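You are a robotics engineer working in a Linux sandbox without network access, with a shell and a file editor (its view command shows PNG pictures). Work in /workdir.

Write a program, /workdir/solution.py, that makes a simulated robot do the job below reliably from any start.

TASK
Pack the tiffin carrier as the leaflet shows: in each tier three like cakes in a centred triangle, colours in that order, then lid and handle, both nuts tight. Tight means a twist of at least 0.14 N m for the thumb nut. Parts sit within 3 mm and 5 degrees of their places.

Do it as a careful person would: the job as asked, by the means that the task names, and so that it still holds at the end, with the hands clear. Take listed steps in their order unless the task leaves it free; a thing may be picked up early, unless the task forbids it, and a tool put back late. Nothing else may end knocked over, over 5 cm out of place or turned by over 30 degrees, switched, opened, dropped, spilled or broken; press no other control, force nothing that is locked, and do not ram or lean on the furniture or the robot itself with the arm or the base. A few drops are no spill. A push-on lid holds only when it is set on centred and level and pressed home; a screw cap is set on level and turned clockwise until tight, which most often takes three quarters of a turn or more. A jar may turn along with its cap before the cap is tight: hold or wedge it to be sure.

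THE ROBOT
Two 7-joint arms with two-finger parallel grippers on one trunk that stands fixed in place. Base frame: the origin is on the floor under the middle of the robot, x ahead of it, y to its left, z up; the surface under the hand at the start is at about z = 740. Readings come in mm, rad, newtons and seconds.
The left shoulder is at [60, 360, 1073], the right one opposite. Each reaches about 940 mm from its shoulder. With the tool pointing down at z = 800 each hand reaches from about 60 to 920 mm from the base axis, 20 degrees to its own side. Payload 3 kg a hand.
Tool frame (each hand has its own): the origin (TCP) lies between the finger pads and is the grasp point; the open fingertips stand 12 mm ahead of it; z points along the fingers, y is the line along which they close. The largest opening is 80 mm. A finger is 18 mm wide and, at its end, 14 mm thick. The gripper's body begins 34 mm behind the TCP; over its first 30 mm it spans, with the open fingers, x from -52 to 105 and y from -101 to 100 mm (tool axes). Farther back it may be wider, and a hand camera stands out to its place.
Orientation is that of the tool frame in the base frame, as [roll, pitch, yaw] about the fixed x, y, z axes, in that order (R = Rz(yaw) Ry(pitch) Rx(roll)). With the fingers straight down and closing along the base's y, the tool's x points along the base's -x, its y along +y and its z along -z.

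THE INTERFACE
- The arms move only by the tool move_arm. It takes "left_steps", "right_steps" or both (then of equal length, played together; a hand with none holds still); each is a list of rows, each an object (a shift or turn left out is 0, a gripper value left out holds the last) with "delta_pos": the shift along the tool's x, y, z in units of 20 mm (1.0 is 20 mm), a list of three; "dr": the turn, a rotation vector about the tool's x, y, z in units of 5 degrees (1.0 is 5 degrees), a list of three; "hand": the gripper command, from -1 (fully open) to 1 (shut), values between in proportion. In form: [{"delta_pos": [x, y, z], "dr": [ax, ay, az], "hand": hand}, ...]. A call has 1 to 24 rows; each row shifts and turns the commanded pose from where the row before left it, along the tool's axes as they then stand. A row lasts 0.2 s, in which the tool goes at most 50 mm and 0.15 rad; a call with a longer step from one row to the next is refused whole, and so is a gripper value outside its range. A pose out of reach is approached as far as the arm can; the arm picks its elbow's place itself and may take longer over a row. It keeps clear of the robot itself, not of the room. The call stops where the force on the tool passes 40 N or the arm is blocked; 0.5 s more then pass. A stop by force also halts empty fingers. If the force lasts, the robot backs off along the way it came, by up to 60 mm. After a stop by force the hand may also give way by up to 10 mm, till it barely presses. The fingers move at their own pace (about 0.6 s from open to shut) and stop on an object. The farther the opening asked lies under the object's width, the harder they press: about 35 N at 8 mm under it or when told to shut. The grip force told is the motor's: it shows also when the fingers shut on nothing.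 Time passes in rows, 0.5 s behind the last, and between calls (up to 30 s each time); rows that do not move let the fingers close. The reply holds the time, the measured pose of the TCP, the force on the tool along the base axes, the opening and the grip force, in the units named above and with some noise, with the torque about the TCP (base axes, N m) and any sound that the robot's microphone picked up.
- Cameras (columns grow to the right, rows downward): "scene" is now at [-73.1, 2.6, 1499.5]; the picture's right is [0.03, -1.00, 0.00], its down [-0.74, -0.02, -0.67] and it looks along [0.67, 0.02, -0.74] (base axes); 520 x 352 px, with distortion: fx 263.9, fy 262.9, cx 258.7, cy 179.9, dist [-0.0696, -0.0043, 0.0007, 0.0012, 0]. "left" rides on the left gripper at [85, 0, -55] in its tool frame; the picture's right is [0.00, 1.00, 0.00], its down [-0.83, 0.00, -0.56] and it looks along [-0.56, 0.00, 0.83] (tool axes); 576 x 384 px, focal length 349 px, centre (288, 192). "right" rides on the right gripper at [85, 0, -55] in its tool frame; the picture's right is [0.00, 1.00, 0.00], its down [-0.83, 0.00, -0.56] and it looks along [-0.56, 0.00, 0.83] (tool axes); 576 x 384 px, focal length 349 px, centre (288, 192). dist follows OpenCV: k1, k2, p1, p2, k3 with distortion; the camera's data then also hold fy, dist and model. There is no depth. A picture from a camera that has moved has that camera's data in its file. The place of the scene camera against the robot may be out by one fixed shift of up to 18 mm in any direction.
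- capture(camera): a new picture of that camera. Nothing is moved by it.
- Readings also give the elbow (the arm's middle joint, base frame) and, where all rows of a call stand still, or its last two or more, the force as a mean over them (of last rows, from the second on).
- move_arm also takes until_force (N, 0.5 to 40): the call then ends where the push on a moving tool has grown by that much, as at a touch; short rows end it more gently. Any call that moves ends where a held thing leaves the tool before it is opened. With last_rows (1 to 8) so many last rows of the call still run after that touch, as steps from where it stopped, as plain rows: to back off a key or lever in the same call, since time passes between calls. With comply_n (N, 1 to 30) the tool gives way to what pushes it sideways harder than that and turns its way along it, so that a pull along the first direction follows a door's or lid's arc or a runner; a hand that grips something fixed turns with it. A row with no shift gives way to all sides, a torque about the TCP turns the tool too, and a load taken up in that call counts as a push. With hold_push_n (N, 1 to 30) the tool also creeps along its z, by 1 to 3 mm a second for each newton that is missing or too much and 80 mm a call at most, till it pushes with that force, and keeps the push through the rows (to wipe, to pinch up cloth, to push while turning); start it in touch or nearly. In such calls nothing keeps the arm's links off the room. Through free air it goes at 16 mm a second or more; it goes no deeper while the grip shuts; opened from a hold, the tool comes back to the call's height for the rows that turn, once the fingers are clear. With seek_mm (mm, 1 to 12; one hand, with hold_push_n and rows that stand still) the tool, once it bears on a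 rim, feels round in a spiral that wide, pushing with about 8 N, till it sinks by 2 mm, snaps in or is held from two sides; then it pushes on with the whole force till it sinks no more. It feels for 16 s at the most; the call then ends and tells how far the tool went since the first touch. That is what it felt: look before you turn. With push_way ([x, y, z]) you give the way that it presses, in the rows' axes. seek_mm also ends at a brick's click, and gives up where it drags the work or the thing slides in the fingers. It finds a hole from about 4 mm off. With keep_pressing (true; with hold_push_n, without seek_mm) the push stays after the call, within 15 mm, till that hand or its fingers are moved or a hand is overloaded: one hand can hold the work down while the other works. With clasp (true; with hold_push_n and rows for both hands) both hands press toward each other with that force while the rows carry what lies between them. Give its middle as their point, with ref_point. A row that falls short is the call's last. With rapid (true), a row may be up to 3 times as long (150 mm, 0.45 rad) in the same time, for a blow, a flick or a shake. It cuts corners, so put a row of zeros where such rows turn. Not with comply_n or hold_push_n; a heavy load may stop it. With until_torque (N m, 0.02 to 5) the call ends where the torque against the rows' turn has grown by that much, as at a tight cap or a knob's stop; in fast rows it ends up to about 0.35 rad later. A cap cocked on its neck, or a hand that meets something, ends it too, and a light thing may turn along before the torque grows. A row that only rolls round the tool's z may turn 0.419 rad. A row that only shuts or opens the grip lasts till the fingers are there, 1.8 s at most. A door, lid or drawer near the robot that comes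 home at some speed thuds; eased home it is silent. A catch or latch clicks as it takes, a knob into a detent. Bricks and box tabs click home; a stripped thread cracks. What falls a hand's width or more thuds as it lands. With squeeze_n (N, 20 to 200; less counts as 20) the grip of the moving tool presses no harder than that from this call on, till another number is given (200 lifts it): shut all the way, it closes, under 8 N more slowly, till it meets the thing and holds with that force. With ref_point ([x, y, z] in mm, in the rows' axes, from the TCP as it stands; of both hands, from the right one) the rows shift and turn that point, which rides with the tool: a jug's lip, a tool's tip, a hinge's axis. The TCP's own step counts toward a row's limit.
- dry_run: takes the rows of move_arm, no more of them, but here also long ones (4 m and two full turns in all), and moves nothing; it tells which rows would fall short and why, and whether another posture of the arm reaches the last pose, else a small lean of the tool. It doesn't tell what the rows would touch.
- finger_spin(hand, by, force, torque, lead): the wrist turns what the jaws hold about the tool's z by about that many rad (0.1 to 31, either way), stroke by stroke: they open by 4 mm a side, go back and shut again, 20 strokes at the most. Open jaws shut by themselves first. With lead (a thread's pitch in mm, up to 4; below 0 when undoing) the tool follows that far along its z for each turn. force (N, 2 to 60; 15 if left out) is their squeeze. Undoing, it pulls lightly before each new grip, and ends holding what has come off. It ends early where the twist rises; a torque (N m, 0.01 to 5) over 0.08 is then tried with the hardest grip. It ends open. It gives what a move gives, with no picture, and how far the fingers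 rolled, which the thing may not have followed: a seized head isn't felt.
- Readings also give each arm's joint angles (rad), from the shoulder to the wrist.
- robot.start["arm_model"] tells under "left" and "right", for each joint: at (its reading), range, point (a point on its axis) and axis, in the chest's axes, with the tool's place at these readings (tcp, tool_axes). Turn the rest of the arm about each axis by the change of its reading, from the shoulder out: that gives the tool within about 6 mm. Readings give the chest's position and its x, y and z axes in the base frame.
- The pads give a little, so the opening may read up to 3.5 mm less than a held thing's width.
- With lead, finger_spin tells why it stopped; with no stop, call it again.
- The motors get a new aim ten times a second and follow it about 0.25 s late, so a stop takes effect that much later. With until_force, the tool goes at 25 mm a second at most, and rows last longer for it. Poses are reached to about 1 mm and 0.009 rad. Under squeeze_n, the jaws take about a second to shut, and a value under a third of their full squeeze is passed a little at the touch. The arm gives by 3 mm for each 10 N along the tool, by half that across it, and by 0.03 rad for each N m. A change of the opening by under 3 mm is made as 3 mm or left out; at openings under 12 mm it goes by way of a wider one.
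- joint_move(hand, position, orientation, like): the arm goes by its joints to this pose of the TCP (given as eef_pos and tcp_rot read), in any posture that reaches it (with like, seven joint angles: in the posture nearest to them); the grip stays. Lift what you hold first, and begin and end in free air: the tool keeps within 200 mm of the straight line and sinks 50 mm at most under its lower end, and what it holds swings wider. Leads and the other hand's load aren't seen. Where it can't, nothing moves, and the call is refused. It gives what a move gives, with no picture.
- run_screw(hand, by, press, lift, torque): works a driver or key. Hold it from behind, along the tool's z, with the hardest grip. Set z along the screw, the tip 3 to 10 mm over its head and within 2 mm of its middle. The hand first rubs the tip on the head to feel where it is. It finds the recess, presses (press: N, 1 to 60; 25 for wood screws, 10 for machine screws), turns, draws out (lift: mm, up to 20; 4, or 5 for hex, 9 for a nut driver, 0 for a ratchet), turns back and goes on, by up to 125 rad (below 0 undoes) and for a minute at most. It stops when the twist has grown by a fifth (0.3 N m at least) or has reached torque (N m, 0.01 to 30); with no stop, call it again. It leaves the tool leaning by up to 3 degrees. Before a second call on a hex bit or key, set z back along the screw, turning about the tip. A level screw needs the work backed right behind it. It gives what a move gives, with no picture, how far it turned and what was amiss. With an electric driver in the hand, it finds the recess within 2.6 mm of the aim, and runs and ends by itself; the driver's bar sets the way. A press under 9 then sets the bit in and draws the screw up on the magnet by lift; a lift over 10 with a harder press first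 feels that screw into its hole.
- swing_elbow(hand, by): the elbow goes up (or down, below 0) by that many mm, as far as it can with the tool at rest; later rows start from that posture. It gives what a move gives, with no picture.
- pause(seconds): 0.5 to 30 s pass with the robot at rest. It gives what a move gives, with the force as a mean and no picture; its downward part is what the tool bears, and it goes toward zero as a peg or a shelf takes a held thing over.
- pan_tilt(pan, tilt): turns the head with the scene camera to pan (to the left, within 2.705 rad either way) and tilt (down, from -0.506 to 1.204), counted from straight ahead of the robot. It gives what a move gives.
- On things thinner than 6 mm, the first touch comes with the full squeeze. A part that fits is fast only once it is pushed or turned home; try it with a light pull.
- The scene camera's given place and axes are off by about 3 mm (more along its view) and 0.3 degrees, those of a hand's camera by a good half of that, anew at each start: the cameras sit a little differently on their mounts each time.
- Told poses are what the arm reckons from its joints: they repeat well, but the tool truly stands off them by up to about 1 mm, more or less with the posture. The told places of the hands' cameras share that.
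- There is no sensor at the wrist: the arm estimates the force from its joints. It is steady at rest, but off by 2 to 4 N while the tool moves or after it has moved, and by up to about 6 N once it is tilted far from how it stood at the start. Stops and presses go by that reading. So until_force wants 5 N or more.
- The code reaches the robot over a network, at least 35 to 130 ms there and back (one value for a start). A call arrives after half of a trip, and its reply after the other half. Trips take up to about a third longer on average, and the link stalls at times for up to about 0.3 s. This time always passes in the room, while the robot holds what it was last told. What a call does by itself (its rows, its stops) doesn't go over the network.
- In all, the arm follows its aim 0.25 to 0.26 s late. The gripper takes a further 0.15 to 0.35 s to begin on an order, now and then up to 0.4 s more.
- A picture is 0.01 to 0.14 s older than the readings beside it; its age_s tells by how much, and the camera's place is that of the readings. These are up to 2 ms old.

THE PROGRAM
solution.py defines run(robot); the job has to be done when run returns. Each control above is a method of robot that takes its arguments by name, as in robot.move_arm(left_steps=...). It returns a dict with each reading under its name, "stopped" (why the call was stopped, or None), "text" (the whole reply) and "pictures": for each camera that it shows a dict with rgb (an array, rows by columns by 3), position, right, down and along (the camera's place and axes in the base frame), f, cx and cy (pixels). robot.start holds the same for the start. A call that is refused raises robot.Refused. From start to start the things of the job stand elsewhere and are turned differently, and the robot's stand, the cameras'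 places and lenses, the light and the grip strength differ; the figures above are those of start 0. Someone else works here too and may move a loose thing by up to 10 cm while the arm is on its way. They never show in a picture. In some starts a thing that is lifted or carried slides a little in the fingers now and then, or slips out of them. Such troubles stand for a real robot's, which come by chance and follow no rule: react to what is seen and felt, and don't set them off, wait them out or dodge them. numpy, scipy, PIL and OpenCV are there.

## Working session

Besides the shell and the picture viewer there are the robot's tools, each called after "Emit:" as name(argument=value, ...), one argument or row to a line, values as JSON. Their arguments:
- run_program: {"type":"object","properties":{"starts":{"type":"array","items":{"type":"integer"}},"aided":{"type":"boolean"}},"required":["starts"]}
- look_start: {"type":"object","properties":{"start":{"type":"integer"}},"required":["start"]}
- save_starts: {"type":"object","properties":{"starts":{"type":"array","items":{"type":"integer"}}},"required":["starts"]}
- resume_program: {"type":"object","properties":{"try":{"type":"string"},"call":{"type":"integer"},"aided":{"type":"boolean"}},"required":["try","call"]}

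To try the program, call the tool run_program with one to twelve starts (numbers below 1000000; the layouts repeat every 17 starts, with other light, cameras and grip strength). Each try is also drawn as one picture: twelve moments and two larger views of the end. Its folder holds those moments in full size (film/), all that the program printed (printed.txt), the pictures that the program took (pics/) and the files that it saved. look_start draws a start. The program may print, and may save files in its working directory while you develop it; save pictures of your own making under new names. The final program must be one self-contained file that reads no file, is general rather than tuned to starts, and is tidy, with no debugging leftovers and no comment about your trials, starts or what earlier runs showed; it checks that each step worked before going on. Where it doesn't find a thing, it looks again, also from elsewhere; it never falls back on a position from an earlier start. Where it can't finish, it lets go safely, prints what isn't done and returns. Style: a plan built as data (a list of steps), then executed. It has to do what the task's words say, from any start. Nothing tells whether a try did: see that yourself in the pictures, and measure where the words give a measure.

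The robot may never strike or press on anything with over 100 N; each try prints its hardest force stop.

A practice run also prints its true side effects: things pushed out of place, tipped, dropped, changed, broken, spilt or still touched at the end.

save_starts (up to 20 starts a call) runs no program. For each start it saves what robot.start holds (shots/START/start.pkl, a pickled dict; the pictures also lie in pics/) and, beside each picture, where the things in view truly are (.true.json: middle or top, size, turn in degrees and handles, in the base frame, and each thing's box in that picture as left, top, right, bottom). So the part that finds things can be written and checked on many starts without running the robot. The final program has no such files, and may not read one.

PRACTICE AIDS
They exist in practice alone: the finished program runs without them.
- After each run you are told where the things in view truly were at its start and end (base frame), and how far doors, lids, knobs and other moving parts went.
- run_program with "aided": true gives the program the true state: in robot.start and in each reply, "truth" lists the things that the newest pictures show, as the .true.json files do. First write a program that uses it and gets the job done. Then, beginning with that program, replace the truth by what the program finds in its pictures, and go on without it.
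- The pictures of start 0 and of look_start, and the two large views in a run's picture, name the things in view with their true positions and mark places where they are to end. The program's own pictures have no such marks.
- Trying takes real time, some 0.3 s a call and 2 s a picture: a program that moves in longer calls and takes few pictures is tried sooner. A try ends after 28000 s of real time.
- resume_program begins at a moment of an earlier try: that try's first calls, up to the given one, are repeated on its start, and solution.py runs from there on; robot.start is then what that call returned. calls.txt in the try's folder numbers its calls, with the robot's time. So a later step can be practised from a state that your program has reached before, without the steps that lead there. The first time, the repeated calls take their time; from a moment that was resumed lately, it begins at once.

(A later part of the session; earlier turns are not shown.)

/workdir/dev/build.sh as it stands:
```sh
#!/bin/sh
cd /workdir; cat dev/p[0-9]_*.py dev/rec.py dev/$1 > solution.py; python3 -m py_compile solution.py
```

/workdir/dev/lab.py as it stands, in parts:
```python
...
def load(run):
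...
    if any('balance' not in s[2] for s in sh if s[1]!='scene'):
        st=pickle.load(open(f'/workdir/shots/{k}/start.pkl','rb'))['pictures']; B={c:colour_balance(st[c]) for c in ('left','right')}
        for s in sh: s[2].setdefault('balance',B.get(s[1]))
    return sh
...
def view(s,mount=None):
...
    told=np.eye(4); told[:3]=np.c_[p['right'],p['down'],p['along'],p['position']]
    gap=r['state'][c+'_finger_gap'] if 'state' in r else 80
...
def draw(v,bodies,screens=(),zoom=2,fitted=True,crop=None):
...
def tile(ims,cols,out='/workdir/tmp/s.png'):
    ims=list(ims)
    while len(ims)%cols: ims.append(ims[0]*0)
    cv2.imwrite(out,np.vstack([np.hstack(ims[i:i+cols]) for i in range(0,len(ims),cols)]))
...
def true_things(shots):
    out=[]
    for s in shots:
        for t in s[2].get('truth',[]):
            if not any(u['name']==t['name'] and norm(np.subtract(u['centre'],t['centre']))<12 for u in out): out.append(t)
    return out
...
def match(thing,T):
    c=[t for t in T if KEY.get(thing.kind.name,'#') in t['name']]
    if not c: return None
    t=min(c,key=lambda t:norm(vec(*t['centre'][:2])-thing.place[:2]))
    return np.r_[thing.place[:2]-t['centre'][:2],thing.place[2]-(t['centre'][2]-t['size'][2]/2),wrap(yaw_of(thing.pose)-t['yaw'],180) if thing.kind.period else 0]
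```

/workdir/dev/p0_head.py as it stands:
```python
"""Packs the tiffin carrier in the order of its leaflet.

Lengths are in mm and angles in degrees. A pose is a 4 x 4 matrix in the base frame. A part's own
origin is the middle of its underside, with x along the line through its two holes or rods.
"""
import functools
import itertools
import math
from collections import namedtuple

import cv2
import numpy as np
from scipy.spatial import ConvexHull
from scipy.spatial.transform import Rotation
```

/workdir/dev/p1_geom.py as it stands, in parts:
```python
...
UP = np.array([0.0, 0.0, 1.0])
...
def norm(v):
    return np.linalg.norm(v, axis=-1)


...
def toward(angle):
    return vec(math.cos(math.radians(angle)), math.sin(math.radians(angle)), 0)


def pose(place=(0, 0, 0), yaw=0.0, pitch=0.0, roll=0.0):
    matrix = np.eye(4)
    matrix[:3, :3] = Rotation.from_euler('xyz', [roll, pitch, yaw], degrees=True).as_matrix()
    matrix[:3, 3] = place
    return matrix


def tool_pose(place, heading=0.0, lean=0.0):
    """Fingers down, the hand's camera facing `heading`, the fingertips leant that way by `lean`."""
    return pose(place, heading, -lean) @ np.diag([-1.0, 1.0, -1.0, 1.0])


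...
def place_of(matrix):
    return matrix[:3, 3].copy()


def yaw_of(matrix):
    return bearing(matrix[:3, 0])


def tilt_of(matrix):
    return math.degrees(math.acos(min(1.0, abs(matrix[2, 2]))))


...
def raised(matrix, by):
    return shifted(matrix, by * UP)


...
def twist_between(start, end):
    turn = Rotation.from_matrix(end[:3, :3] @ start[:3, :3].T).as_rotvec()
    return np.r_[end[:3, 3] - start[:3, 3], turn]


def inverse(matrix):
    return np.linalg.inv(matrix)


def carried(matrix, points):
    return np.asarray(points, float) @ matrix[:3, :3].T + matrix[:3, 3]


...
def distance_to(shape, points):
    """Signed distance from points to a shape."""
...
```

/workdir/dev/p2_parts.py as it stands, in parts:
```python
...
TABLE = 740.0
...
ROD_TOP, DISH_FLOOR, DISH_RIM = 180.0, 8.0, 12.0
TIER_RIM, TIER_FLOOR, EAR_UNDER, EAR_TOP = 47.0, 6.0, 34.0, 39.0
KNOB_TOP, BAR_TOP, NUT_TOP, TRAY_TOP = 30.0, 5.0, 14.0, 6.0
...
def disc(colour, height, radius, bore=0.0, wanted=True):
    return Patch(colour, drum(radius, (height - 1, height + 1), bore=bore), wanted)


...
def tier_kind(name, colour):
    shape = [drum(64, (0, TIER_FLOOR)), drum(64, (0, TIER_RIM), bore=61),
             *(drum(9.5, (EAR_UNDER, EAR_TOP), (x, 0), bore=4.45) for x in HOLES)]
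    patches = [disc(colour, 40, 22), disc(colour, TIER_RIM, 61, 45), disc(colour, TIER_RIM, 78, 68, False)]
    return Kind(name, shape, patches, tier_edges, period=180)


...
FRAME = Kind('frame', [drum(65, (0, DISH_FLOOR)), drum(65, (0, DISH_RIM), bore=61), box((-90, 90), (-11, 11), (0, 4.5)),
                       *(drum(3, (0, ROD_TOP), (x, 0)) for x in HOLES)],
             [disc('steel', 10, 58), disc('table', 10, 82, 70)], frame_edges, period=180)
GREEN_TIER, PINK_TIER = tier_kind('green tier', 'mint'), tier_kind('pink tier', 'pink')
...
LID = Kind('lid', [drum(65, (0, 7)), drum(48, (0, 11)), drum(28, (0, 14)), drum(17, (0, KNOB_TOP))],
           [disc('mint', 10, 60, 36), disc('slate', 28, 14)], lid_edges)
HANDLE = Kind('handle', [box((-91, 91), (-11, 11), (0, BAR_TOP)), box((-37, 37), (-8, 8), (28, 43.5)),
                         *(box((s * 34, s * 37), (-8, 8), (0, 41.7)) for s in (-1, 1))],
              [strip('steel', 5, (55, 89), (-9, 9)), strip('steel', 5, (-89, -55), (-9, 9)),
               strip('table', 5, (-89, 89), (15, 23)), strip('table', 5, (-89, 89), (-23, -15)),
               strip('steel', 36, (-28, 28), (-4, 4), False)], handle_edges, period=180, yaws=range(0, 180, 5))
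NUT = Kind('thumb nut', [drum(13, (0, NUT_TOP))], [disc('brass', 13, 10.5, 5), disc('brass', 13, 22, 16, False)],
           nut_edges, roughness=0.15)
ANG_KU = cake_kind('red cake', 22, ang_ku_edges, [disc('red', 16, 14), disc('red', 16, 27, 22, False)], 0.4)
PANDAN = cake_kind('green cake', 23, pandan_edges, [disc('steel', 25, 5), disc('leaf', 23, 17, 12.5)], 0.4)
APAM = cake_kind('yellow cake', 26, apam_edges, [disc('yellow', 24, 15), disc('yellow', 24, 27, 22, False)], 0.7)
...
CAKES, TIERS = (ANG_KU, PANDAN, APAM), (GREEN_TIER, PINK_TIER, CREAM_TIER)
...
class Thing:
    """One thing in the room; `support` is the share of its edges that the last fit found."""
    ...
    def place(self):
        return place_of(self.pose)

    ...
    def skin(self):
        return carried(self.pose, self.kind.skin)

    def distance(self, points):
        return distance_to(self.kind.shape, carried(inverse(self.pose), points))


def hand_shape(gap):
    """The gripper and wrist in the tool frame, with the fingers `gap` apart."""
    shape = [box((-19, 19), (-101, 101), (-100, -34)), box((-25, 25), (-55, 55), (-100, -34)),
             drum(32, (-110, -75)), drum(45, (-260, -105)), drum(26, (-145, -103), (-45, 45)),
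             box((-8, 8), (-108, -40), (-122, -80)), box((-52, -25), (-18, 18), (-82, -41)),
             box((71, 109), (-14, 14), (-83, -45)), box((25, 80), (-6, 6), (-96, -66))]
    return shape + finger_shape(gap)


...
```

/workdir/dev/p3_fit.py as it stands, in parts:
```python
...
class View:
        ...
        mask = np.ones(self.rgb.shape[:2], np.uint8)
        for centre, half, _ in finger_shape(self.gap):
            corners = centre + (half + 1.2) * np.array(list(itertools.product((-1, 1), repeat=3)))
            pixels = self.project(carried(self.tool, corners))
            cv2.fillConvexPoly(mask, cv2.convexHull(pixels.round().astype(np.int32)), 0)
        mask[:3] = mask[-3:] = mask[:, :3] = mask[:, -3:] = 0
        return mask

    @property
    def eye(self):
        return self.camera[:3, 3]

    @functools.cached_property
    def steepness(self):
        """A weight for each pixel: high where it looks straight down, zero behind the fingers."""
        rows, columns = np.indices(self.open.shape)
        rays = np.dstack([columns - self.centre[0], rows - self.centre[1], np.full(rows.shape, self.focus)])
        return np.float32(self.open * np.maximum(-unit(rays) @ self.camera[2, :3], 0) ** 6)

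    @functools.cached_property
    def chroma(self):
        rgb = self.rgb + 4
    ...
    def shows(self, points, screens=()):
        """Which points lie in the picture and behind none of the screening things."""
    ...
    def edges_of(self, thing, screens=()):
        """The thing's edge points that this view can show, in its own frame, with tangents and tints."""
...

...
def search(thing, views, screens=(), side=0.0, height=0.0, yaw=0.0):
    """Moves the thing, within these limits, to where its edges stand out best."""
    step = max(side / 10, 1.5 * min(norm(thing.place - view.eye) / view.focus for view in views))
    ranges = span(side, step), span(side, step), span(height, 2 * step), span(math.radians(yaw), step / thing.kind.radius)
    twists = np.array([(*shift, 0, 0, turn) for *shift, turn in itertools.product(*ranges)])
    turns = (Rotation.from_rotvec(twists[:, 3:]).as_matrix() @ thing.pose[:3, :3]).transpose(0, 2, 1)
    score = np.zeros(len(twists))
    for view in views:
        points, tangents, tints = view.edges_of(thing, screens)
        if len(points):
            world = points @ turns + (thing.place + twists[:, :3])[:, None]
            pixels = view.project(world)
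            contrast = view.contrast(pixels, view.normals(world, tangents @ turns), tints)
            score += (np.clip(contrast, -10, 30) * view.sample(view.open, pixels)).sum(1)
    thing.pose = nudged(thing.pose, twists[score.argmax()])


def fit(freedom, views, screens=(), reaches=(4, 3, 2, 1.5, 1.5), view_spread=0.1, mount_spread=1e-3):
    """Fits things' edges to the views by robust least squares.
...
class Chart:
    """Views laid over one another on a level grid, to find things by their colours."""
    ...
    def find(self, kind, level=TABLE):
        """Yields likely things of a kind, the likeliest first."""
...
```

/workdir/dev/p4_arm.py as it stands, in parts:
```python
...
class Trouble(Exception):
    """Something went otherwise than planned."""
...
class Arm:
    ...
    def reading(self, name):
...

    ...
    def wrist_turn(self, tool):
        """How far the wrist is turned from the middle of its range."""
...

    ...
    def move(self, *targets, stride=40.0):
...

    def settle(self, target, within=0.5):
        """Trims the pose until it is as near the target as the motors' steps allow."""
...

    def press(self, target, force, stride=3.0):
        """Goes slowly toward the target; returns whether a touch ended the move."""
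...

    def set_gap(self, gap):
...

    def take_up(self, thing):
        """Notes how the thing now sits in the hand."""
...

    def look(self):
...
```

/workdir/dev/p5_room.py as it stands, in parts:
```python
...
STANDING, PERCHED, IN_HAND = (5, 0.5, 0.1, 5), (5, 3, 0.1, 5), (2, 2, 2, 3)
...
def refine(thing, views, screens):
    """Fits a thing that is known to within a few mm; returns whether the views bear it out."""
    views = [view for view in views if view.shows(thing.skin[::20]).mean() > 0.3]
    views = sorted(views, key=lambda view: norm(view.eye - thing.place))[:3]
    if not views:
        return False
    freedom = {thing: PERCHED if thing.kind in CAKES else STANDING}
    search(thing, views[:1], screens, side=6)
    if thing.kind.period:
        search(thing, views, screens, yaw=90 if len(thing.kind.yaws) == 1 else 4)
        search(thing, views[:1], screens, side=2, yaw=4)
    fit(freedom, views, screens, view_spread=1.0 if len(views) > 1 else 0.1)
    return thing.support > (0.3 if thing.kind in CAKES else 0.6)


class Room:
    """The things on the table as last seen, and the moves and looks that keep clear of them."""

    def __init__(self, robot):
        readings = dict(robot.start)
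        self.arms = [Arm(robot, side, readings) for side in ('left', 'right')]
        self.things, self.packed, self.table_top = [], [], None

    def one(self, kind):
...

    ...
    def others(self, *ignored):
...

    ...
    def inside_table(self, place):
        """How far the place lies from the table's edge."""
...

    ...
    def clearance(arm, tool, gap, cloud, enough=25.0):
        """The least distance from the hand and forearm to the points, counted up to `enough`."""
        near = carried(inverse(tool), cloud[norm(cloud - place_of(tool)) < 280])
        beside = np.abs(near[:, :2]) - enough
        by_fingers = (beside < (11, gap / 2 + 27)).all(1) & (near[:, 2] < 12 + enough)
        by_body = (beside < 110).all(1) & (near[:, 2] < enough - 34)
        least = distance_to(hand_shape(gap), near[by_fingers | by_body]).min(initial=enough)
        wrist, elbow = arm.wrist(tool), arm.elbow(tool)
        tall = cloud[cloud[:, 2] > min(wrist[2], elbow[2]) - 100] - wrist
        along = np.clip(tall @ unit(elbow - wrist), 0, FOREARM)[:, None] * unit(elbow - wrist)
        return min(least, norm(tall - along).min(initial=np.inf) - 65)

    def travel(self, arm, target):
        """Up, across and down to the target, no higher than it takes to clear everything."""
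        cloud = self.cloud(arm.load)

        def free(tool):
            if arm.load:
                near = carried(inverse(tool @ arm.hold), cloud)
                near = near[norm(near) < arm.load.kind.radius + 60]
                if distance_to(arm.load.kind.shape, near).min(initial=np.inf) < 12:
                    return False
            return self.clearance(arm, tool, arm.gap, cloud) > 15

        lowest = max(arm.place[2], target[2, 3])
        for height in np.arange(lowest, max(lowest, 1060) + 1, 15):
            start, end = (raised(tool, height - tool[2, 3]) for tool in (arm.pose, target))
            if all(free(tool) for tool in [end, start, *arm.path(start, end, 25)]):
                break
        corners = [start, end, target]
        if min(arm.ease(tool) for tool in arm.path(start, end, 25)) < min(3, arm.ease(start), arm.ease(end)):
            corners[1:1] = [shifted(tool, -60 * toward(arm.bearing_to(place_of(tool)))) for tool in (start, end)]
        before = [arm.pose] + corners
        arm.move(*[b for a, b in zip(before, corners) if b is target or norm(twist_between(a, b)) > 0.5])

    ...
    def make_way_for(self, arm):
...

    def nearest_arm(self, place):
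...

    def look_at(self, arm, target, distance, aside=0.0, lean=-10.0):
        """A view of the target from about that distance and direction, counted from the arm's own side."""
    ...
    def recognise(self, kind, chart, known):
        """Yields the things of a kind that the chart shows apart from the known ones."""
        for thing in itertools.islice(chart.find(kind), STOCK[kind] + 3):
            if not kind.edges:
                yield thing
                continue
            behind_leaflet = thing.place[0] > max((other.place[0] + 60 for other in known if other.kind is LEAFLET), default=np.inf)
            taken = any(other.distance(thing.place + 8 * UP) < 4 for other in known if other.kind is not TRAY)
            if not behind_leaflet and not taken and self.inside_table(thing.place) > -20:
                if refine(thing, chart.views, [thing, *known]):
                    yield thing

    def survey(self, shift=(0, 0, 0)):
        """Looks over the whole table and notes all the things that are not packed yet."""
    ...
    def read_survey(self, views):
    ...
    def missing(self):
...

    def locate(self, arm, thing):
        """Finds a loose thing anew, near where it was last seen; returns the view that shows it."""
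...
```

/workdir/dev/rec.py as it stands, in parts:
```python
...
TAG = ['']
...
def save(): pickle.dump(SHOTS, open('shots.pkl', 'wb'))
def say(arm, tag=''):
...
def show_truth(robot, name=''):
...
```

```bash
cd /workdir; cat dev/rec.py dev/e1.py dev/lab.py dev/show.py tmp/t8.py
```

```text
# ---- dev recording
import pickle
np.set_printoptions(suppress=True, precision=2, linewidth=170)
SHOTS = []
TAG = ['']
def _look(self):
    r = self.robot.capture(camera=self.side)
    r['state'] = {k: v for k, v in self.readings.items() if k.startswith(('left_', 'right_', 'time'))}
    r['mount'], r['balance'] = self.mount.copy(), self.balance
    SHOTS.append((TAG[0], self.side, r))
    return View(r['pictures'][self.side], self.pose, self.gap, self.mount, self.balance)
Arm.look = _look
def save(): pickle.dump(SHOTS, open('shots.pkl', 'wb'))
def say(arm, tag=''):
    p = arm.pose
    print(arm.side[0], tag, place_of(p), 'h %.2f tilt %.2f' % (heading_of(p), tilt_of(p)), 'F', arm.reading('contact_force'), 'M', arm.reading('moment'), 'gap', arm.gap, 'grip', arm.reading('grip_force'), 't', arm.readings['time'], str(arm.readings['stopped'] or '')[:150])
def truth(robot, name=''):
    return [t for t in robot.capture(camera='scene')['truth'] if name in t['name']]
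def show_truth(robot, name=''):
    for t in truth(robot, name): print('   ', {k: v for k, v in t.items() if k not in ('box', 'size')})
def run(robot):
    readings = dict(robot.start)
    L, R = Arm(robot, 'left', readings), Arm(robot, 'right', readings)
    try:
        R.move(tool_pose((450, -520, 1130), 0, 0))
        for arm, ys in ((L, (450, 170)), (R, (-80, -360))):
            for x, y, z, lean in ((470, ys[0], 1110, -18), (700, ys[0], 1100, -8), (680, ys[1], 1100, -8), (470, ys[1], 1110, -18)):
                TAG[0] = 'survey'
                arm.move(tool_pose((x, y, z), 0, lean))
                arm.look()
            arm.move(tool_pose((450, 520 * arm.sign, 1130), 0, 0))
        SHOTS.append(('scene', 'scene', robot.capture(camera='scene')))
    finally:
        save()
import sys,pickle,glob,os
sys.path.insert(0,'/workdir/dev')
for f in sorted(glob.glob('/workdir/dev/p[0-9]_*.py')): exec(compile(open(f).read(),f,'exec'))
np.set_printoptions(suppress=True,precision=2,linewidth=170)
def load(run):
    f=sorted(glob.glob(f'/workdir/runs/{run}*/shots.pkl'),key=len)[0]; sh=pickle.load(open(f,'rb')); k=int(f.split('_start')[1].split('/')[0].split('_')[0])
    if any('balance' not in s[2] for s in sh if s[1]!='scene'):
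        st=pickle.load(open(f'/workdir/shots/{k}/start.pkl','rb'))['pictures']; B={c:colour_balance(st[c]) for c in ('left','right')}
        for s in sh: s[2].setdefault('balance',B.get(s[1]))
    return sh
NOM=np.eye(4); _a=math.atan2(85,125); NOM[:3]=np.c_[[0,1,0],[-math.cos(_a),0,-math.sin(_a)],[-math.sin(_a),0,math.cos(_a)],[85,0,-55]]
def view(s,mount=None):
    tag,c,r=s; mount=r.get('mount',np.zeros(6)) if mount is None else mount; p=r['pictures'][c]
    told=np.eye(4); told[:3]=np.c_[p['right'],p['down'],p['along'],p['position']]
    gap=r['state'][c+'_finger_gap'] if 'state' in r else 80
    return View(p,told@inverse(NOM),gap,mount,r['balance'])
def draw(v,bodies,screens=(),zoom=2,fitted=True,crop=None):
    im=np.clip(v.rgb[...,::-1],0,255).astype(np.uint8); im=cv2.resize(im,None,fx=zoom,fy=zoom,interpolation=cv2.INTER_CUBIC)
    cam=v.camera
    if fitted and hasattr(v,'fitted'): v.camera=v.fitted
    sol=list(bodies)+list(screens); allp=[]
    for b in bodies:
        P,T,W=v.edges_of(b,sol)
        if not len(P): continue
        X=carried(b.pose,P); t,n,tr=v.find_edges(X,T@b.pose[:3,:3].T,W,1.5); uv=v.project(X); allp.append(uv)
        ok=(np.abs(((t-uv)*n).sum(1))<1)&(tr>.3)
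        for u,o in zip(uv,ok): cv2.circle(im,tuple(((u+.5)*zoom*16-8).astype(int)),10,(255,0,0) if o else (0,0,255),-1,cv2.LINE_AA,4)
    v.camera=cam
    if crop and allp:
        a=np.vstack(allp); c=(a.min(0)+a.max(0))/2*zoom; h=(a.max(0)-a.min(0)).max()/2*zoom+12*zoom
        M=np.array([[1,0,h-c[0]],[0,1,h-c[1]]])*(crop/2/h); im=cv2.warpAffine(im,M,(crop,crop),flags=cv2.INTER_LINEAR)
    return np.ascontiguousarray(im[::-1,::-1])
def tile(ims,cols,out='/workdir/tmp/s.png'):
    ims=list(ims)
    while len(ims)%cols: ims.append(ims[0]*0)
    cv2.imwrite(out,np.vstack([np.hstack(ims[i:i+cols]) for i in range(0,len(ims),cols)]))
def desc(b): return '%s yaw %.2f tilt %.2f sup %.2f n %d'%(place_of(b.pose),yaw_of(b.pose),tilt_of(b.pose),b.support,b.seen)
def groups(items):
    """items: (body, views). Per edge group: least-squares outward and upward offset in mm."""
    G={}
    for b,views in items:
        for v in views:
            cam=v.camera; v.camera=v.fitted
            for k,e in enumerate(b.kind.edges(carried(inverse(b.pose),v.eye))):
                if not len(e.points): continue
                X=carried(b.pose,e.points); s=v.shows(X,[b])
                if s.sum()<2: continue
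                X=X[s]; T=e.tangents[s]@b.pose[:3,:3].T; t,n,tr=v.find_edges(X,T,np.tile(e.tint,(len(X),1)),2.5); uv=v.project(X)
                out=np.cross(T,UP); vert=norm(out)<.3
                out[vert]=np.cross(T,v.eye-X)[vert]; out=unit(out)
                G.setdefault(k,[]).append(np.c_[((v.project(X+out)-uv)*n).sum(1),((v.project(X+UP)-uv)*n).sum(1),((t-uv)*n).sum(1),tr])
            v.camera=cam
    for k,g in G.items():
        g=np.vstack(g); x=np.zeros(2)
        for c in (2,1,.7,.5,.5,.5):
            w=g[:,3]/(1+((g[:,2]-g[:,:2]@x)/c)**2)**2
            x=np.linalg.solve(g[:,:2].T@(g[:,:2]*w[:,None])+np.eye(2)*.05,g[:,:2].T@(w*g[:,2]))
        r=g[:,2]-g[:,:2]@x; ok=(np.abs(r)<1)&(g[:,3]>.3)
        print(' group',k,'n',len(g),'out %.2f up %.2f'%tuple(x),'inl %.2f rms %.2f'%(ok.mean(),np.sqrt((r[ok]**2).mean()) if ok.any() else 0))
def survey_shots(k): return load(f'{"009" if k<9 else "010"}_start{k}')
def true_things(shots):
    out=[]
    for s in shots:
        for t in s[2].get('truth',[]):
            if not any(u['name']==t['name'] and norm(np.subtract(u['centre'],t['centre']))<12 for u in out): out.append(t)
    return out
KEY={'frame':'frame','green tier':'tier','pink tier':'tier','cream tier':'tier','lid':'lid','handle':'handle','thumb nut':'nut','red cake':'ang','green cake':'pandan','yellow cake':'apam'}
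def match(thing,T):
    c=[t for t in T if KEY.get(thing.kind.name,'#') in t['name']]
    if not c: return None
    t=min(c,key=lambda t:norm(vec(*t['centre'][:2])-thing.place[:2]))
    return np.r_[thing.place[:2]-t['centre'][:2],thing.place[2]-(t['centre'][2]-t['size'][2]/2),wrap(yaw_of(thing.pose)-t['yaw'],180) if thing.kind.period else 0]
import pickle,cv2,numpy as np,sys
def load(run): return pickle.load(open(f'/workdir/runs/{run}/shots.pkl','rb'))
def pic(s): return s[2]['pictures'][s[1]]
def sheet(ims,out,cols=2,scale=1.25,rot=True):
    t=[]
    for i,im in ims:
        im=im[...,::-1]
        if rot and im.shape[1]==576: im=im[::-1,::-1]
        im=cv2.resize(np.ascontiguousarray(im),(int(576*scale),int(384*scale)),interpolation=cv2.INTER_CUBIC)
        cv2.putText(im,str(i),(5,25),0,0.8,(0,255,255),2); t.append(im)
    while len(t)%cols: t.append(t[0]*0)
    cv2.imwrite(out,np.vstack([np.hstack(t[i:i+cols]) for i in range(0,len(t),cols)]))
if __name__=='__main__':
    sh=load(sys.argv[1]); idx=eval(sys.argv[2])
    sheet([(f'{i} {sh[i][0]}',pic(sh[i])['rgb']) for i in idx],'/workdir/tmp/s.png',int(sys.argv[3]) if len(sys.argv)>3 else 2,float(sys.argv[4]) if len(sys.argv)>4 else 1.25)
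def ray(p,uv):
    uv=np.asarray(uv,float)
    d=(uv[...,0:1]-p['cx'])/p['f']*p['right']+(uv[...,1:2]-p['cy'])/p['f']*p['down']+p['along']
    return d/np.linalg.norm(d,axis=-1,keepdims=True)
def proj(p,X):
    d=np.asarray(X,float)-p['position']; z=d@p['along']
    return np.stack([d@p['right']/z*p['f']+p['cx'],d@p['down']/z*p['f']+p['cy']],-1)
def tri(ps,uvs):
    A=np.zeros((3,3));b=np.zeros(3)
    for p,uv in zip(ps,uvs):
        d=ray(p,uv);M=np.eye(3)-np.outer(d,d);A+=M;b+=M@p['position']
    return np.linalg.solve(A,b)
def onz(p,uv,z):
    d=ray(p,uv); return p['position']+d*((z-p['position'][2])/d[...,2:3])
exec(open('/workdir/dev/lab.py').read())
import time
for k in range(17):
    sh=survey_shots(k); T=true_things(sh); vs=[view(s) for s in sh[:8]]
    t0=time.time(); r=Room.__new__(Room); r.packed=[]; r.read_survey(vs); o=[]
    for kind in list(STOCK)[2:]:
        c=r.loose(kind); e=np.array([match(t,T) for t in c]); 
        if kind is NUT: e=e[norm(e[:,:2])<50]
        o.append('%s %.2f e%.0f%s'%(kind.name[:1]+kind.name.split()[-1][:2],min(t.support for t in c),norm(e[:,:2]).max(),' y%.0f'%abs(e[0,3]) if kind.period else ' z%.0f'%abs(e[:,2]).max() if kind in CAKES else '') if c else 'NONE')
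    print(k,'%.0fs'%(time.time()-t0),r.missing(),'|'.join(o).replace('0.','.'),'edge %.0f'%r.table_top[:,0,0].min())
```

View /workdir/start0/pics/000_scene.png

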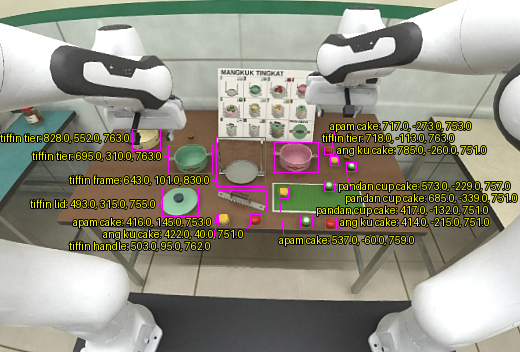

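```bash
cd /workdir; ls runs runs/008* shots/0 shots/0/pics; python3 -c "
import json
for t in json.load(open('shots/0/pics/000_scene.true.json')): print(t)
" | cut -c1-330
```

```text
runs:
002_start1
003_start0
004_start16
005_start16
006_start12
007_start12
008_start0
009_start0
009_start1
009_start2
009_start3
009_start4
009_start5
009_start6
009_start7
009_start8
010_start10
010_start11
010_start12
010_start13
010_start14
010_start15
010_start16
010_start9

runs/008_start0:
calls.txt
film
film.png
pics
printed.txt
shots.pkl
solution.py

shots/0:
pics
start.pkl

shots/0/pics:
000_left.json
000_left.png
000_left.true.json
000_right.json
000_right.png
000_right.true.json
000_scene.json
000_scene.png
000_scene.true.json
time_s
things
```

```bash
cd /workdir; head -12 runs/008_start0/calls.txt | cut -c1-200; ls runs/008_start0/pics | wc -l; grep -c . runs/008_start0/calls.txt; python3 - <<'E'
exec(open('/workdir/dev/lab.py').read())
sh=survey_shots(3)
for t in true_things(sh)[:6]: print(t)
vs=[view(s) for s in sh[:8]]
r=Room.__new__(Room); r.packed=[]; r.read_survey(vs)
t=r.one(CREAM_TIER); print(desc(t))
chart = Chart(vs, (260, -800), (1200, 840))
c=next(chart.find(CREAM_TIER)); print(desc(c), match(c,true_things(sh)))
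views = [v for v in vs if v.shows(t.skin[::20]).mean() > 0.3]
tile([draw(v,[t],crop=400,fitted=False) for v in views[:3]],3)
E
```

```text
1 2.8 s move_arm
2 4.6 s move_arm
3 4.7 s capture
4 6.4 s move_arm
5 6.5 s capture
6 9.1 s move_arm
7 9.2 s capture
8 10.8 s move_arm
9 10.9 s capture
10 14.3 s move_arm
11 17.7 s move_arm
12 17.8 s capture
24
20
{'name': 'tiffin frame', 'centre': [761.0, 92.0, 830.0], 'size': [180.0, 130.0, 180.0], 'yaw': -88.0, 'tilt': 0, 'foot_top_z': [740.0, 920.0]}
{'name': 'tiffin tier', 'centre': [811.0, 326.0, 763.0], 'size': [178.0, 129.0, 47.0], 'yaw': 4.0, 'tilt': 0, 'foot_top_z': [740.0, 787.0]}
{'name': 'ang ku cake', 'centre': [525.0, -186.0, 751.0], 'size': [37.0, 37.0, 22.0], 'yaw': -134.0, 'tilt': 0, 'foot_top_z': [740.0, 762.0]}
{'name': 'ang ku cake', 'centre': [540.0, -92.0, 754.0], 'size': [37.0, 37.0, 22.0], 'yaw': 90.0, 'tilt': 10, 'foot_top_z': [740.0, 768.0]}
{'name': 'ang ku cake', 'centre': [609.0, -64.0, 757.0], 'size': [37.0, 37.0, 22.0], 'yaw': 110.0, 'tilt': 0, 'foot_top_z': [746.0, 768.0]}
{'name': 'tiffin tier', 'centre': [850.0, -154.0, 763.0], 'size': [178.0, 129.0, 47.0], 'yaw': -7.0, 'tilt': 0, 'foot_top_z': [740.0, 787.0]}
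[786.8  557.17 739.48] yaw -7.54 tilt 0.03 sup 0.70 n 550
[784. 556. 740.] yaw 0.00 tilt 0.00 sup 0.00 n 0 [ -4.   -1.    0.5 -79. ]
```

View /workdir/tmp/s.png

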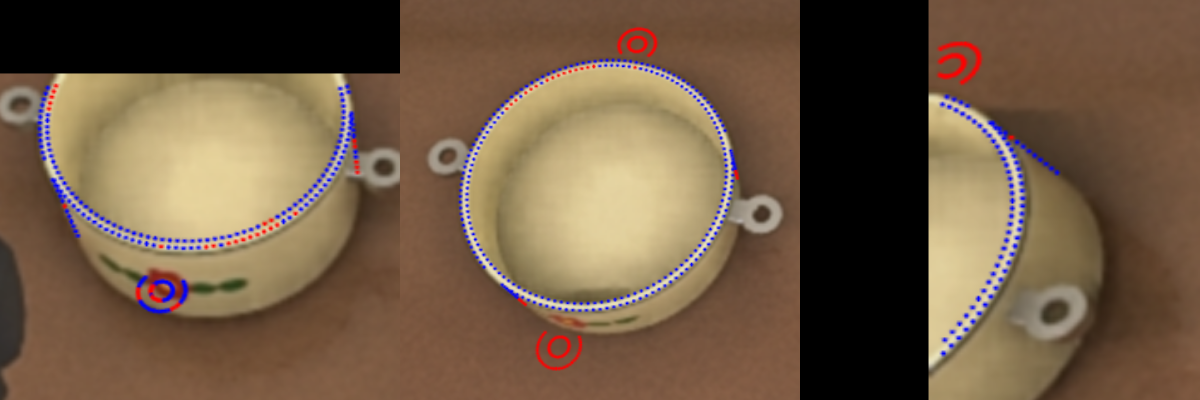

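```bash
cd /workdir; python3 - <<'E'
import re
p='dev/p5_room.py'; s=open(p).read()
a=s.index('    freedom = {thing: PERCHED'); b=s.index('class Room:')
s=s[:a]+'''    search(thing, views[:1], screens, side=6)
    turned_any_way = thing.kind.period and len(thing.kind.yaws) == 1
    trials = [Thing(thing.kind, thing.pose @ pose(yaw=turn)) for turn in ((0, 60, 120) if turned_any_way else (0,))]
    for trial in trials:
        if thing.kind.period:
            search(trial, views, screens, yaw=32 if turned_any_way else 4)
            search(trial, views[:1], screens, side=2, yaw=4)
        fit({trial: PERCHED if thing.kind in CAKES else STANDING}, views, screens,
            view_spread=1.0 if len(views) > 1 else 0.1)
    best = max(trials, key=lambda trial: trial.support)
    thing.pose, thing.support, thing.seen = best.pose, best.support, best.seen
    return thing.confirmed


'''+s[b:]
s=s.replace("refine(thing, chart.views, [thing, *known])","refine(thing, chart.views, known)")
open(p,'w').write(s)
p='dev/p2_parts.py'; s=open(p).read()
s=s.replace('''    def distance(self, points):
''','''    @property
    def confirmed(self):
        return self.seen >= 20 and self.support > (0.3 if self.kind in CAKES else 0.6)

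    def distance(self, points):
''')
s=s.replace("patches = [disc(colour, 40, 22), disc(colour, TIER_RIM, 61, 45), disc(colour, TIER_RIM, 78, 68, False)]",
"patches = [disc(colour, TIER_RIM, 61, 45), disc(colour, TIER_RIM, 78, 68, False), disc('slate', 28, 14, wanted=False)]")
open(p,'w').write(s)
p='dev/p3_fit.py'; s=open(p).read()
s=s.replace("points, tangents, tints = view.edges_of(thing, screens)\n        if len(points):\n            world = points @ turns","points, tangents, tints = view.edges_of(thing, {thing, *screens})\n        if len(points):\n            world = points @ turns")
open(p,'w').write(s)
E
python3 tmp/t8.py
```

```text
0 10s [] ffr .93 e3 y0|lli 1.00 e3|hha .95 e2 y0|gti .99 e3 y0|pti .99 e1 y0|cti .98 e2 y0|rca .96 e3 z7|gca .87 e1 z4|yca 1.00 e2 z4|tnu 1.00 e3 edge 396
1 10s [] ffr .89 e4 y0|lli 1.00 e3|hha .99 e3 y0|gti .99 e3 y0|pti .99 e4 y0|cti .99 e3 y0|rca 1.00 e4 z5|gca .45 e5 z5|yca 1.00 e4 z2|tnu 1.00 e2 edge 392
2 9s [] ffr .85 e3 y0|lli .98 e0|hha .97 e3 y0|gti .97 e1 y0|pti .98 e3 y0|cti .98 e1 y0|rca .96 e4 z5|gca .98 e4 z0|yca 1.00 e3 z4|tnu 1.00 e3 edge 444
3 9s [] ffr .92 e1 y0|lli .96 e2|hha .98 e1 y0|gti .99 e1 y0|pti .99 e1 y0|cti .98 e1 y0|rca 1.00 e2 z5|gca .70 e3 z3|yca 1.00 e2 z1|tnu 1.00 e2 edge 492
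4 9s [] ffr .93 e1 y1|lli 1.00 e1|hha .99 e2 y1|gti .99 e1 y0|pti .98 e1 y0|cti .99 e2 y0|rca 1.00 e0 z5|gca .94 e3 z1|yca 1.00 e1 z4|tnu 1.00 e2 edge 442
5 9s [] ffr .91 e1 y0|lli 1.00 e3|hha .98 e3 y0|gti .98 e3 y0|pti .99 e2 y0|cti .99 e2 y0|rca 1.00 e2 z3|gca .50 e2 z3|yca 1.00 e2 z2|tnu 1.00 e2 edge 394
6 9s [] ffr .92 e2 y0|lli 1.00 e2|hha .99 e2 y0|gti .99 e2 y0|pti .98 e1 y0|cti .99 e3 y0|rca 1.00 e3 z4|gca .57 e3 z3|yca 1.00 e3 z2|tnu 1.00 e3 edge 446
7 9s [] ffr .93 e1 y0|lli 1.00 e2|hha .98 e1 y0|gti 1.00 e1 y0|pti .98 e1 y1|cti .99 e2 y0|rca 1.00 e2 z5|gca .61 e1 z4|yca 1.00 e1 z4|tnu 1.00 e3 edge 396
8 8s [] ffr .92 e1 y0|lli 1.00 e0|hha .99 e1 y0|gti .98 e1 y0|pti .99 e2 y0|cti .99 e0 y0|rca 1.00 e4 z7|gca .96 e2 z2|yca .80 e3 z8|tnu 1.00 e1 edge 444
9 8s [] ffr .79 e3 y1|lli .99 e2|hha .98 e0 y0|gti .99 e2 y0|pti .99 e2 y0|cti .99 e1 y0|rca 1.00 e2 z3|gca .97 e3 z4|yca 1.00 e3 z3|tnu 1.00 e1 edge 442
10 9s [] ffr .93 e2 y0|lli 1.00 e1|hha 1.00 e1 y0|gti .99 e2 y0|pti .99 e2 y0|cti .99 e1 y0|rca 1.00 e4 z7|gca .66 e2 z5|yca 1.00 e1 z4|tnu 1.00 e2 edge 444
11 9s [] ffr .93 e3 y0|lli 1.00 e3|hha .99 e2 y0|gti .99 e3 y0|pti .99 e2 y1|cti .99 e4 y1|rca 1.00 e3 z6|gca .78 e1 z3|yca 1.00 e3 z5|tnu 1.00 e3 edge 398
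12 11s [] ffr .94 e1 y0|lli .97 e1|hha .97 e0 y0|gti .99 e1 y0|pti .99 e1 y0|cti .99 e2 y0|rca 1.00 e5 z4|gca .98 e2 z1|yca .98 e3 z3|tnu 1.00 e1 edge 494
13 10s [] ffr .92 e2 y0|lli .99 e1|hha .93 e1 y0|gti .89 e1 y0|pti .95 e2 y0|cti .89 e2 y0|rca 1.00 e3 z6|gca .92 e1 z2|yca 1.00 e2 z5|tnu 1.00 e2 edge 446
14 11s [] ffr .86 e2 y0|lli 1.00 e2|hha .97 e2 y0|gti .98 e1 y0|pti .99 e2 y0|cti .99 e2 y0|rca 1.00 e3 z6|gca .98 e1 z1|yca 1.00 e2 z1|tnu 1.00 e2 edge 396
15 9s [] ffr .91 e1 y0|lli .99 e1|hha .97 e1 y0|gti .98 e0 y0|pti .99 e1 y0|cti .99 e1 y0|rca .99 e2 z5|gca .72 e3 z6|yca 1.00 e1 z4|tnu 1.00 e1 edge 494
16 9s [] ffr .76 e3 y0|lli 1.00 e1|hha .98 e0 y1|gti .99 e0 y0|pti .99 e3 y0|cti .99 e1 y0|rca 1.00 e5 z5|gca .87 e3 z3|yca .88 e3 z5|tnu 1.00 e1 edge 342
```

```bash
cd /workdir; python3 - <<'E'
p='dev/p5_room.py'; s=open(p).read()
s=s.replace('''        least = distance_to(hand_shape(gap), near[by_fingers | by_body]).min(initial=enough)
''','''        least = distance_to(hand_shape(gap), near[by_fingers | by_body]).min(initial=enough)
        least = min(least, carried(tool, HAND_CORNERS)[:, 2].min() - TABLE - TRAY_TOP)
''')
s=s.replace('''        lowest = max(arm.place[2], target[2, 3])
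''','''        lowest = max(arm.place[2], target[2, 3])
        if norm(arm.place[:2] - target[:2, 3]) > 40:
            hanging = arm.place[2] - arm.load.skin[:, 2].min() if arm.load else 12
            lowest = max(lowest, TABLE + TIER_RIM + 10 + hanging)
''')
open(p,'w').write(s)
p='dev/p2_parts.py'; s=open(p).read()
s=s.replace('''def hand_shape(gap):''','''HAND_CORNERS = [(x, side * y, z) for x, y, z in ((109, 14, -45), (-52, 18, -41), (19, 101, -34), (-19, 101, -34))
                for side in (-1, 1)]


def hand_shape(gap):''')
open(p,'w').write(s)
E
cat > dev/p6_hands.py <<'E'


# ---------------------------------------------------------------- taking and setting down

# A grip's openings: to come down with, to ask for, the least and most to expect, and to let go with.
# Its grasps are tool poses in the thing's own frame: fine ones to pack it, rough ones only to fetch it.
Grip = namedtuple('Grip', 'opened shut held released fine rough')
Stance = namedtuple('Stance', 'cost tool')
Transfer = namedtuple('Transfer', 'cost arm pick goal')
FAR_LEANS = (14, 24, -14, -24)
EASY_REACH, ROD_REACH = 740.0, 770.0


def from_above(height, leans, x=0.0):
    return [tool_pose((x, 0, height + 0.1 * abs(lean)), 0, lean) for lean in leans]


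def by_the_wall(radius, height, angles, leans):
    return [tool_pose(radius * toward(side * angle) + (height + 0.1 * abs(lean)) * UP, side * (angle + 90), lean)
            for angle in angles for side in (-1, 1) for lean in leans]


def cake_grip(height):
    return Grip(52, 33, (30, 38), 42, from_above(height, (0, 6, -6)), from_above(height, FAR_LEANS))


TIER_GRIP = Grip(26, 0, (2, 7), 16, by_the_wall(62.5, 37, [65], [0]), by_the_wall(62.5, 37, (35, 90, 145), (0, 14, -14)))
GRIPS = {
    FRAME: Grip(24, 0, (2, 7), 24, by_the_wall(63, 21, (45, 70, 90, 110, 135), [0]), []),
    **dict.fromkeys(TIERS, TIER_GRIP),
    LID: Grip(56, 0, (29, 38), 52, from_above(28.5, [0]), from_above(28.5, FAR_LEANS)),
    HANDLE: Grip(38, 0, (11, 20), 34, from_above(35.5, [0], x=-16), from_above(35.5, (0, *FAR_LEANS))),
    NUT: Grip(44, 0, (21, 29), 36, from_above(15.5, [0]), from_above(15.5, FAR_LEANS)),
    ANG_KU: cake_grip(19), PANDAN: cake_grip(22), APAM: cake_grip(22),
}


def cheapest(choices):
    return min(choices, key=lambda choice: choice.cost, default=None)


def level_distance(a, b):
    return norm((a - b)[..., :2])


class Hands(Room):
    """Chooses arms and grasps, takes things and stands them on the table."""

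    def __init__(self, robot):
        super().__init__(robot)
        self.chance, self.restlessness = np.random.default_rng(1), 0.0

    def stance(self, arm, kind, where, grasp, gap, cloud):
        """The best tool pose for a grasp among the turns that leave a thing at `where` looking the same."""
        choices = []
        for turn in range(0, 360, kind.period or 10):
            tool = where @ pose(yaw=turn) @ grasp
            ease = min(arm.ease(tool), arm.ease(raised(tool, 60)))
            if ease > 5:
                cost = abs(arm.wrist_turn(tool)) / 30 + max(0, 25 - ease) / 2 + tilt_of(tool) / 4
                choices.append(Stance(cost + self.chance.uniform(0, self.restlessness), tool))
        best = Stance(np.inf, None)
        for cost, tool in sorted(choices, key=lambda choice: choice.cost):
            if cost < best.cost:
                room = self.clearance(arm, tool, gap, cloud, enough=12)
                if room > 2.5:
                    best = cheapest([best, Stance(cost + 2 * (12 - room), tool)])
        return best

    def transfer(self, thing, goals, grasps, avoid=()):
        """The best way to the first of the goals that the thing can be taken to, or None."""
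        grip, cloud = GRIPS[thing.kind], np.vstack([self.cloud(thing), *avoid])
        picks = [(arm, grasp, self.stance(arm, thing.kind, thing.pose, grasp, grip.opened, self.cloud(thing)))
                 for arm in self.arms for grasp in grasps]
        picks = sorted((pick for pick in picks if pick[2].tool is not None), key=lambda pick: pick[2].cost)[:6]
        for goal in goals:
            ways = []
            for arm, grasp, pick in picks:
                put = self.stance(arm, thing.kind, goal, grasp, grip.released, cloud)
                if put.tool is not None:
                    ways.append(Transfer(pick.cost + put.cost, arm, pick.tool, put.tool @ inverse(pick.tool) @ thing.pose))
            if ways:
                return cheapest(ways)
        return None

    def free_spots(self, thing, arms, avoid=()):
        """Yields poses on the bare table within easy reach of these arms, roomy and near ones first."""
        grid = np.array(list(itertools.product(range(360, 800, 20), range(-560, 561, 20), [TABLE])))
        taken = cKDTree(np.vstack([self.cloud(thing), *avoid])[:, :2])
        room = np.minimum(taken.query(grid[:, :2])[0] - 15, [self.inside_table(spot) for spot in grid]) - thing.kind.radius
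        usable = (room > 15) & np.all([level_distance(grid, arm.shoulder) < EASY_REACH - 30 for arm in arms], 0)
        cost = level_distance(grid, thing.place) - 6 * np.minimum(room, 55)
        for index in sorted(np.flatnonzero(usable), key=cost.__getitem__)[:60:3]:
            for turn in (0, 60, 120) if thing.kind.period else (0,):
                yield pose(grid[index], yaw_of(thing.pose) + turn)

    def take(self, way, thing, earlier_view):
        """Looks once more from just above the thing, then goes down and grips it."""
        arm, grip = way.arm, GRIPS[thing.kind]
        grasp = inverse(thing.pose) @ way.pick
        self.make_way_for(arm)
        self.travel(arm, raised(way.pick, 50))
        arm.set_gap(grip.opened)
        views = [arm.look()]
        search(thing, views, self.others(thing), side=5)
        if earlier_view and norm(way.pick[:3, 3] - place_of(thing.pose @ grasp)) < 4:
            views.append(earlier_view)
        fit({thing: PERCHED if thing.kind in CAKES else STANDING}, views, self.others(thing), view_spread=0.3)
        if not thing.confirmed:
            raise Trouble(f'the {thing.kind.name} is not under the hand')
        thing.pose[2, 3] = max(thing.place[2], TABLE)
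        tool = thing.pose @ grasp
        arm.settle(raised(tool, 28), within=1.0)
        if arm.press(tool, 8):
            raise Trouble(f'the fingers met something above the {thing.kind.name}')
        arm.settle(tool)
        arm.set_gap(grip.shut)
        if thing.kind in CAKES and arm.reading('grip_force') < 1:
            arm.set_gap(grip.shut - 3)
        arm.take_up(thing)
        self.check_grip(arm)

    @staticmethod
    def check_grip(arm):
        least, most = GRIPS[arm.load.kind].held
        if not least - 1 < arm.gap < most or arm.reading('grip_force') < 0.5:
            lost, arm.load = arm.load, None
            raise Trouble(f'the {lost.kind.name} is not in the hand')

    def lift(self, arm):
        arm.move(raised(arm.pose, 25), stride=10)
        self.check_grip(arm)

    def lower(self, arm, goal):
        """Lowers the load until it rests at the goal; cakes are too soft to be set down by touch."""
        tool = goal @ inverse(arm.hold)
        if arm.load.kind in CAKES:
            arm.settle(raised(tool, 6))
            arm.settle(tool)
            return
        arm.settle(raised(tool, 8))
        if arm.press(raised(tool, -4), 6, stride=1.5):
            arm.move(raised(arm.pose, 0.5))

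    @staticmethod
    def let_go(arm):
        released, arm.load = GRIPS[arm.load.kind].released, None
        arm.set_gap(released)
        arm.move(raised(arm.pose, 45), stride=12)

    def set_aside(self, thing, arms, view=None, avoid=()):
        """Stands the thing on a free spot of the table that these arms reach."""
        grip = GRIPS[thing.kind]
        way = self.transfer(thing, self.free_spots(thing, arms, avoid), grip.fine + grip.rough, avoid)
        if not way:
            raise Trouble(f'there is no way to fetch the {thing.kind.name}')
        self.take(way, thing, view)
        self.lift(way.arm)
        self.travel(way.arm, raised(way.goal @ inverse(way.arm.hold), 25))
        self.check_grip(way.arm)
        self.lower(way.arm, way.goal)
        self.let_go(way.arm)

    def calibrate(self, arm):
        """Finds how the camera truly sits on the hand, by viewing the frame from several sides."""
        frame = self.one(FRAME)
        views = [self.look_at(arm, frame.place + 60 * UP, 270, aside * arm.sign, lean)
                 for aside, lean in ((80, -12), (0, 15), (0, -25), (-90, -12), (-175, -12))]
        if not refine(frame, views, self.others(frame)):
            raise Trouble('the frame is not where it was')
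        arm.mount = arm.mount + fit({frame: STANDING}, views, self.others(frame), view_spread=0.3, mount_spread=2)
E
sed -i 's/from scipy.spatial import ConvexHull/from scipy.spatial import ConvexHull, cKDTree/' dev/p0_head.py
cat > dev/e2.py <<'E'
def run(robot):
    H = Hands(robot)
    try:
        TAG[0] = 'survey'; H.survey(); print(H.missing())
        frame = H.one(FRAME)
        for arm in H.arms[::-1]:
            TAG[0] = 'calib'; H.calibrate(arm); print(arm.side, arm.mount[:3], np.degrees(arm.mount[3:]), frame.place, yaw_of(frame.pose), frame.support)
        show_truth(robot, 'frame')
        for k, kind in enumerate((GREEN_TIER,)):
            thing = H.one(kind); TAG[0] = 'locate'
            view = H.locate(H.nearest_arm(thing.place), thing)
            way = H.transfer(thing, [raised(frame.pose, DISH_FLOOR)], GRIPS[kind].fine)
            arm = way.arm; print(arm.side, way.cost)
            TAG[0] = 'take'; H.take(way, thing, view); say(arm, 'taken'); print(place_of(arm.hold))
            H.lift(arm)
            seat = inverse(frame.pose) @ way.goal
            H.travel(arm, raised(way.goal @ inverse(arm.hold), 182)); say(arm, 'hover')
            for h in (182, 150, 125):
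                arm.settle(raised(frame.pose @ seat @ inverse(arm.hold), h - 8))
                TAG[0] = 'hover%d' % h; v = arm.look()
                before = thing.pose.copy(), frame.pose.copy()
                fit({thing: IN_HAND, frame: (1, .3, .1, .3)}, [v], H.others(thing, frame))
                print(h, 'tier', twist_between(before[0], thing.pose) * [1, 1, 1, 57, 57, 57], thing.support, 'frame', twist_between(before[1], frame.pose) * [1, 1, 1, 57, 57, 57], frame.support, frame.seen)
                arm.take_up(thing)
                arm.settle(raised(frame.pose @ seat @ inverse(arm.hold), h - 8)); say(arm, str(h))
            print(arm.press(raised(frame.pose @ seat @ inverse(arm.hold), 10), 8)); say(arm, 'down')
            H.lower(arm, frame.pose @ seat); say(arm, 'low'); print(thing.place)
            TAG[0] = 'seated'; arm.look()
            H.let_go(arm); arm.look()
            show_truth(robot, 'tiffin')
    finally:
        save()
E
dev/build.sh e2.py
```

```text
(no output)
```

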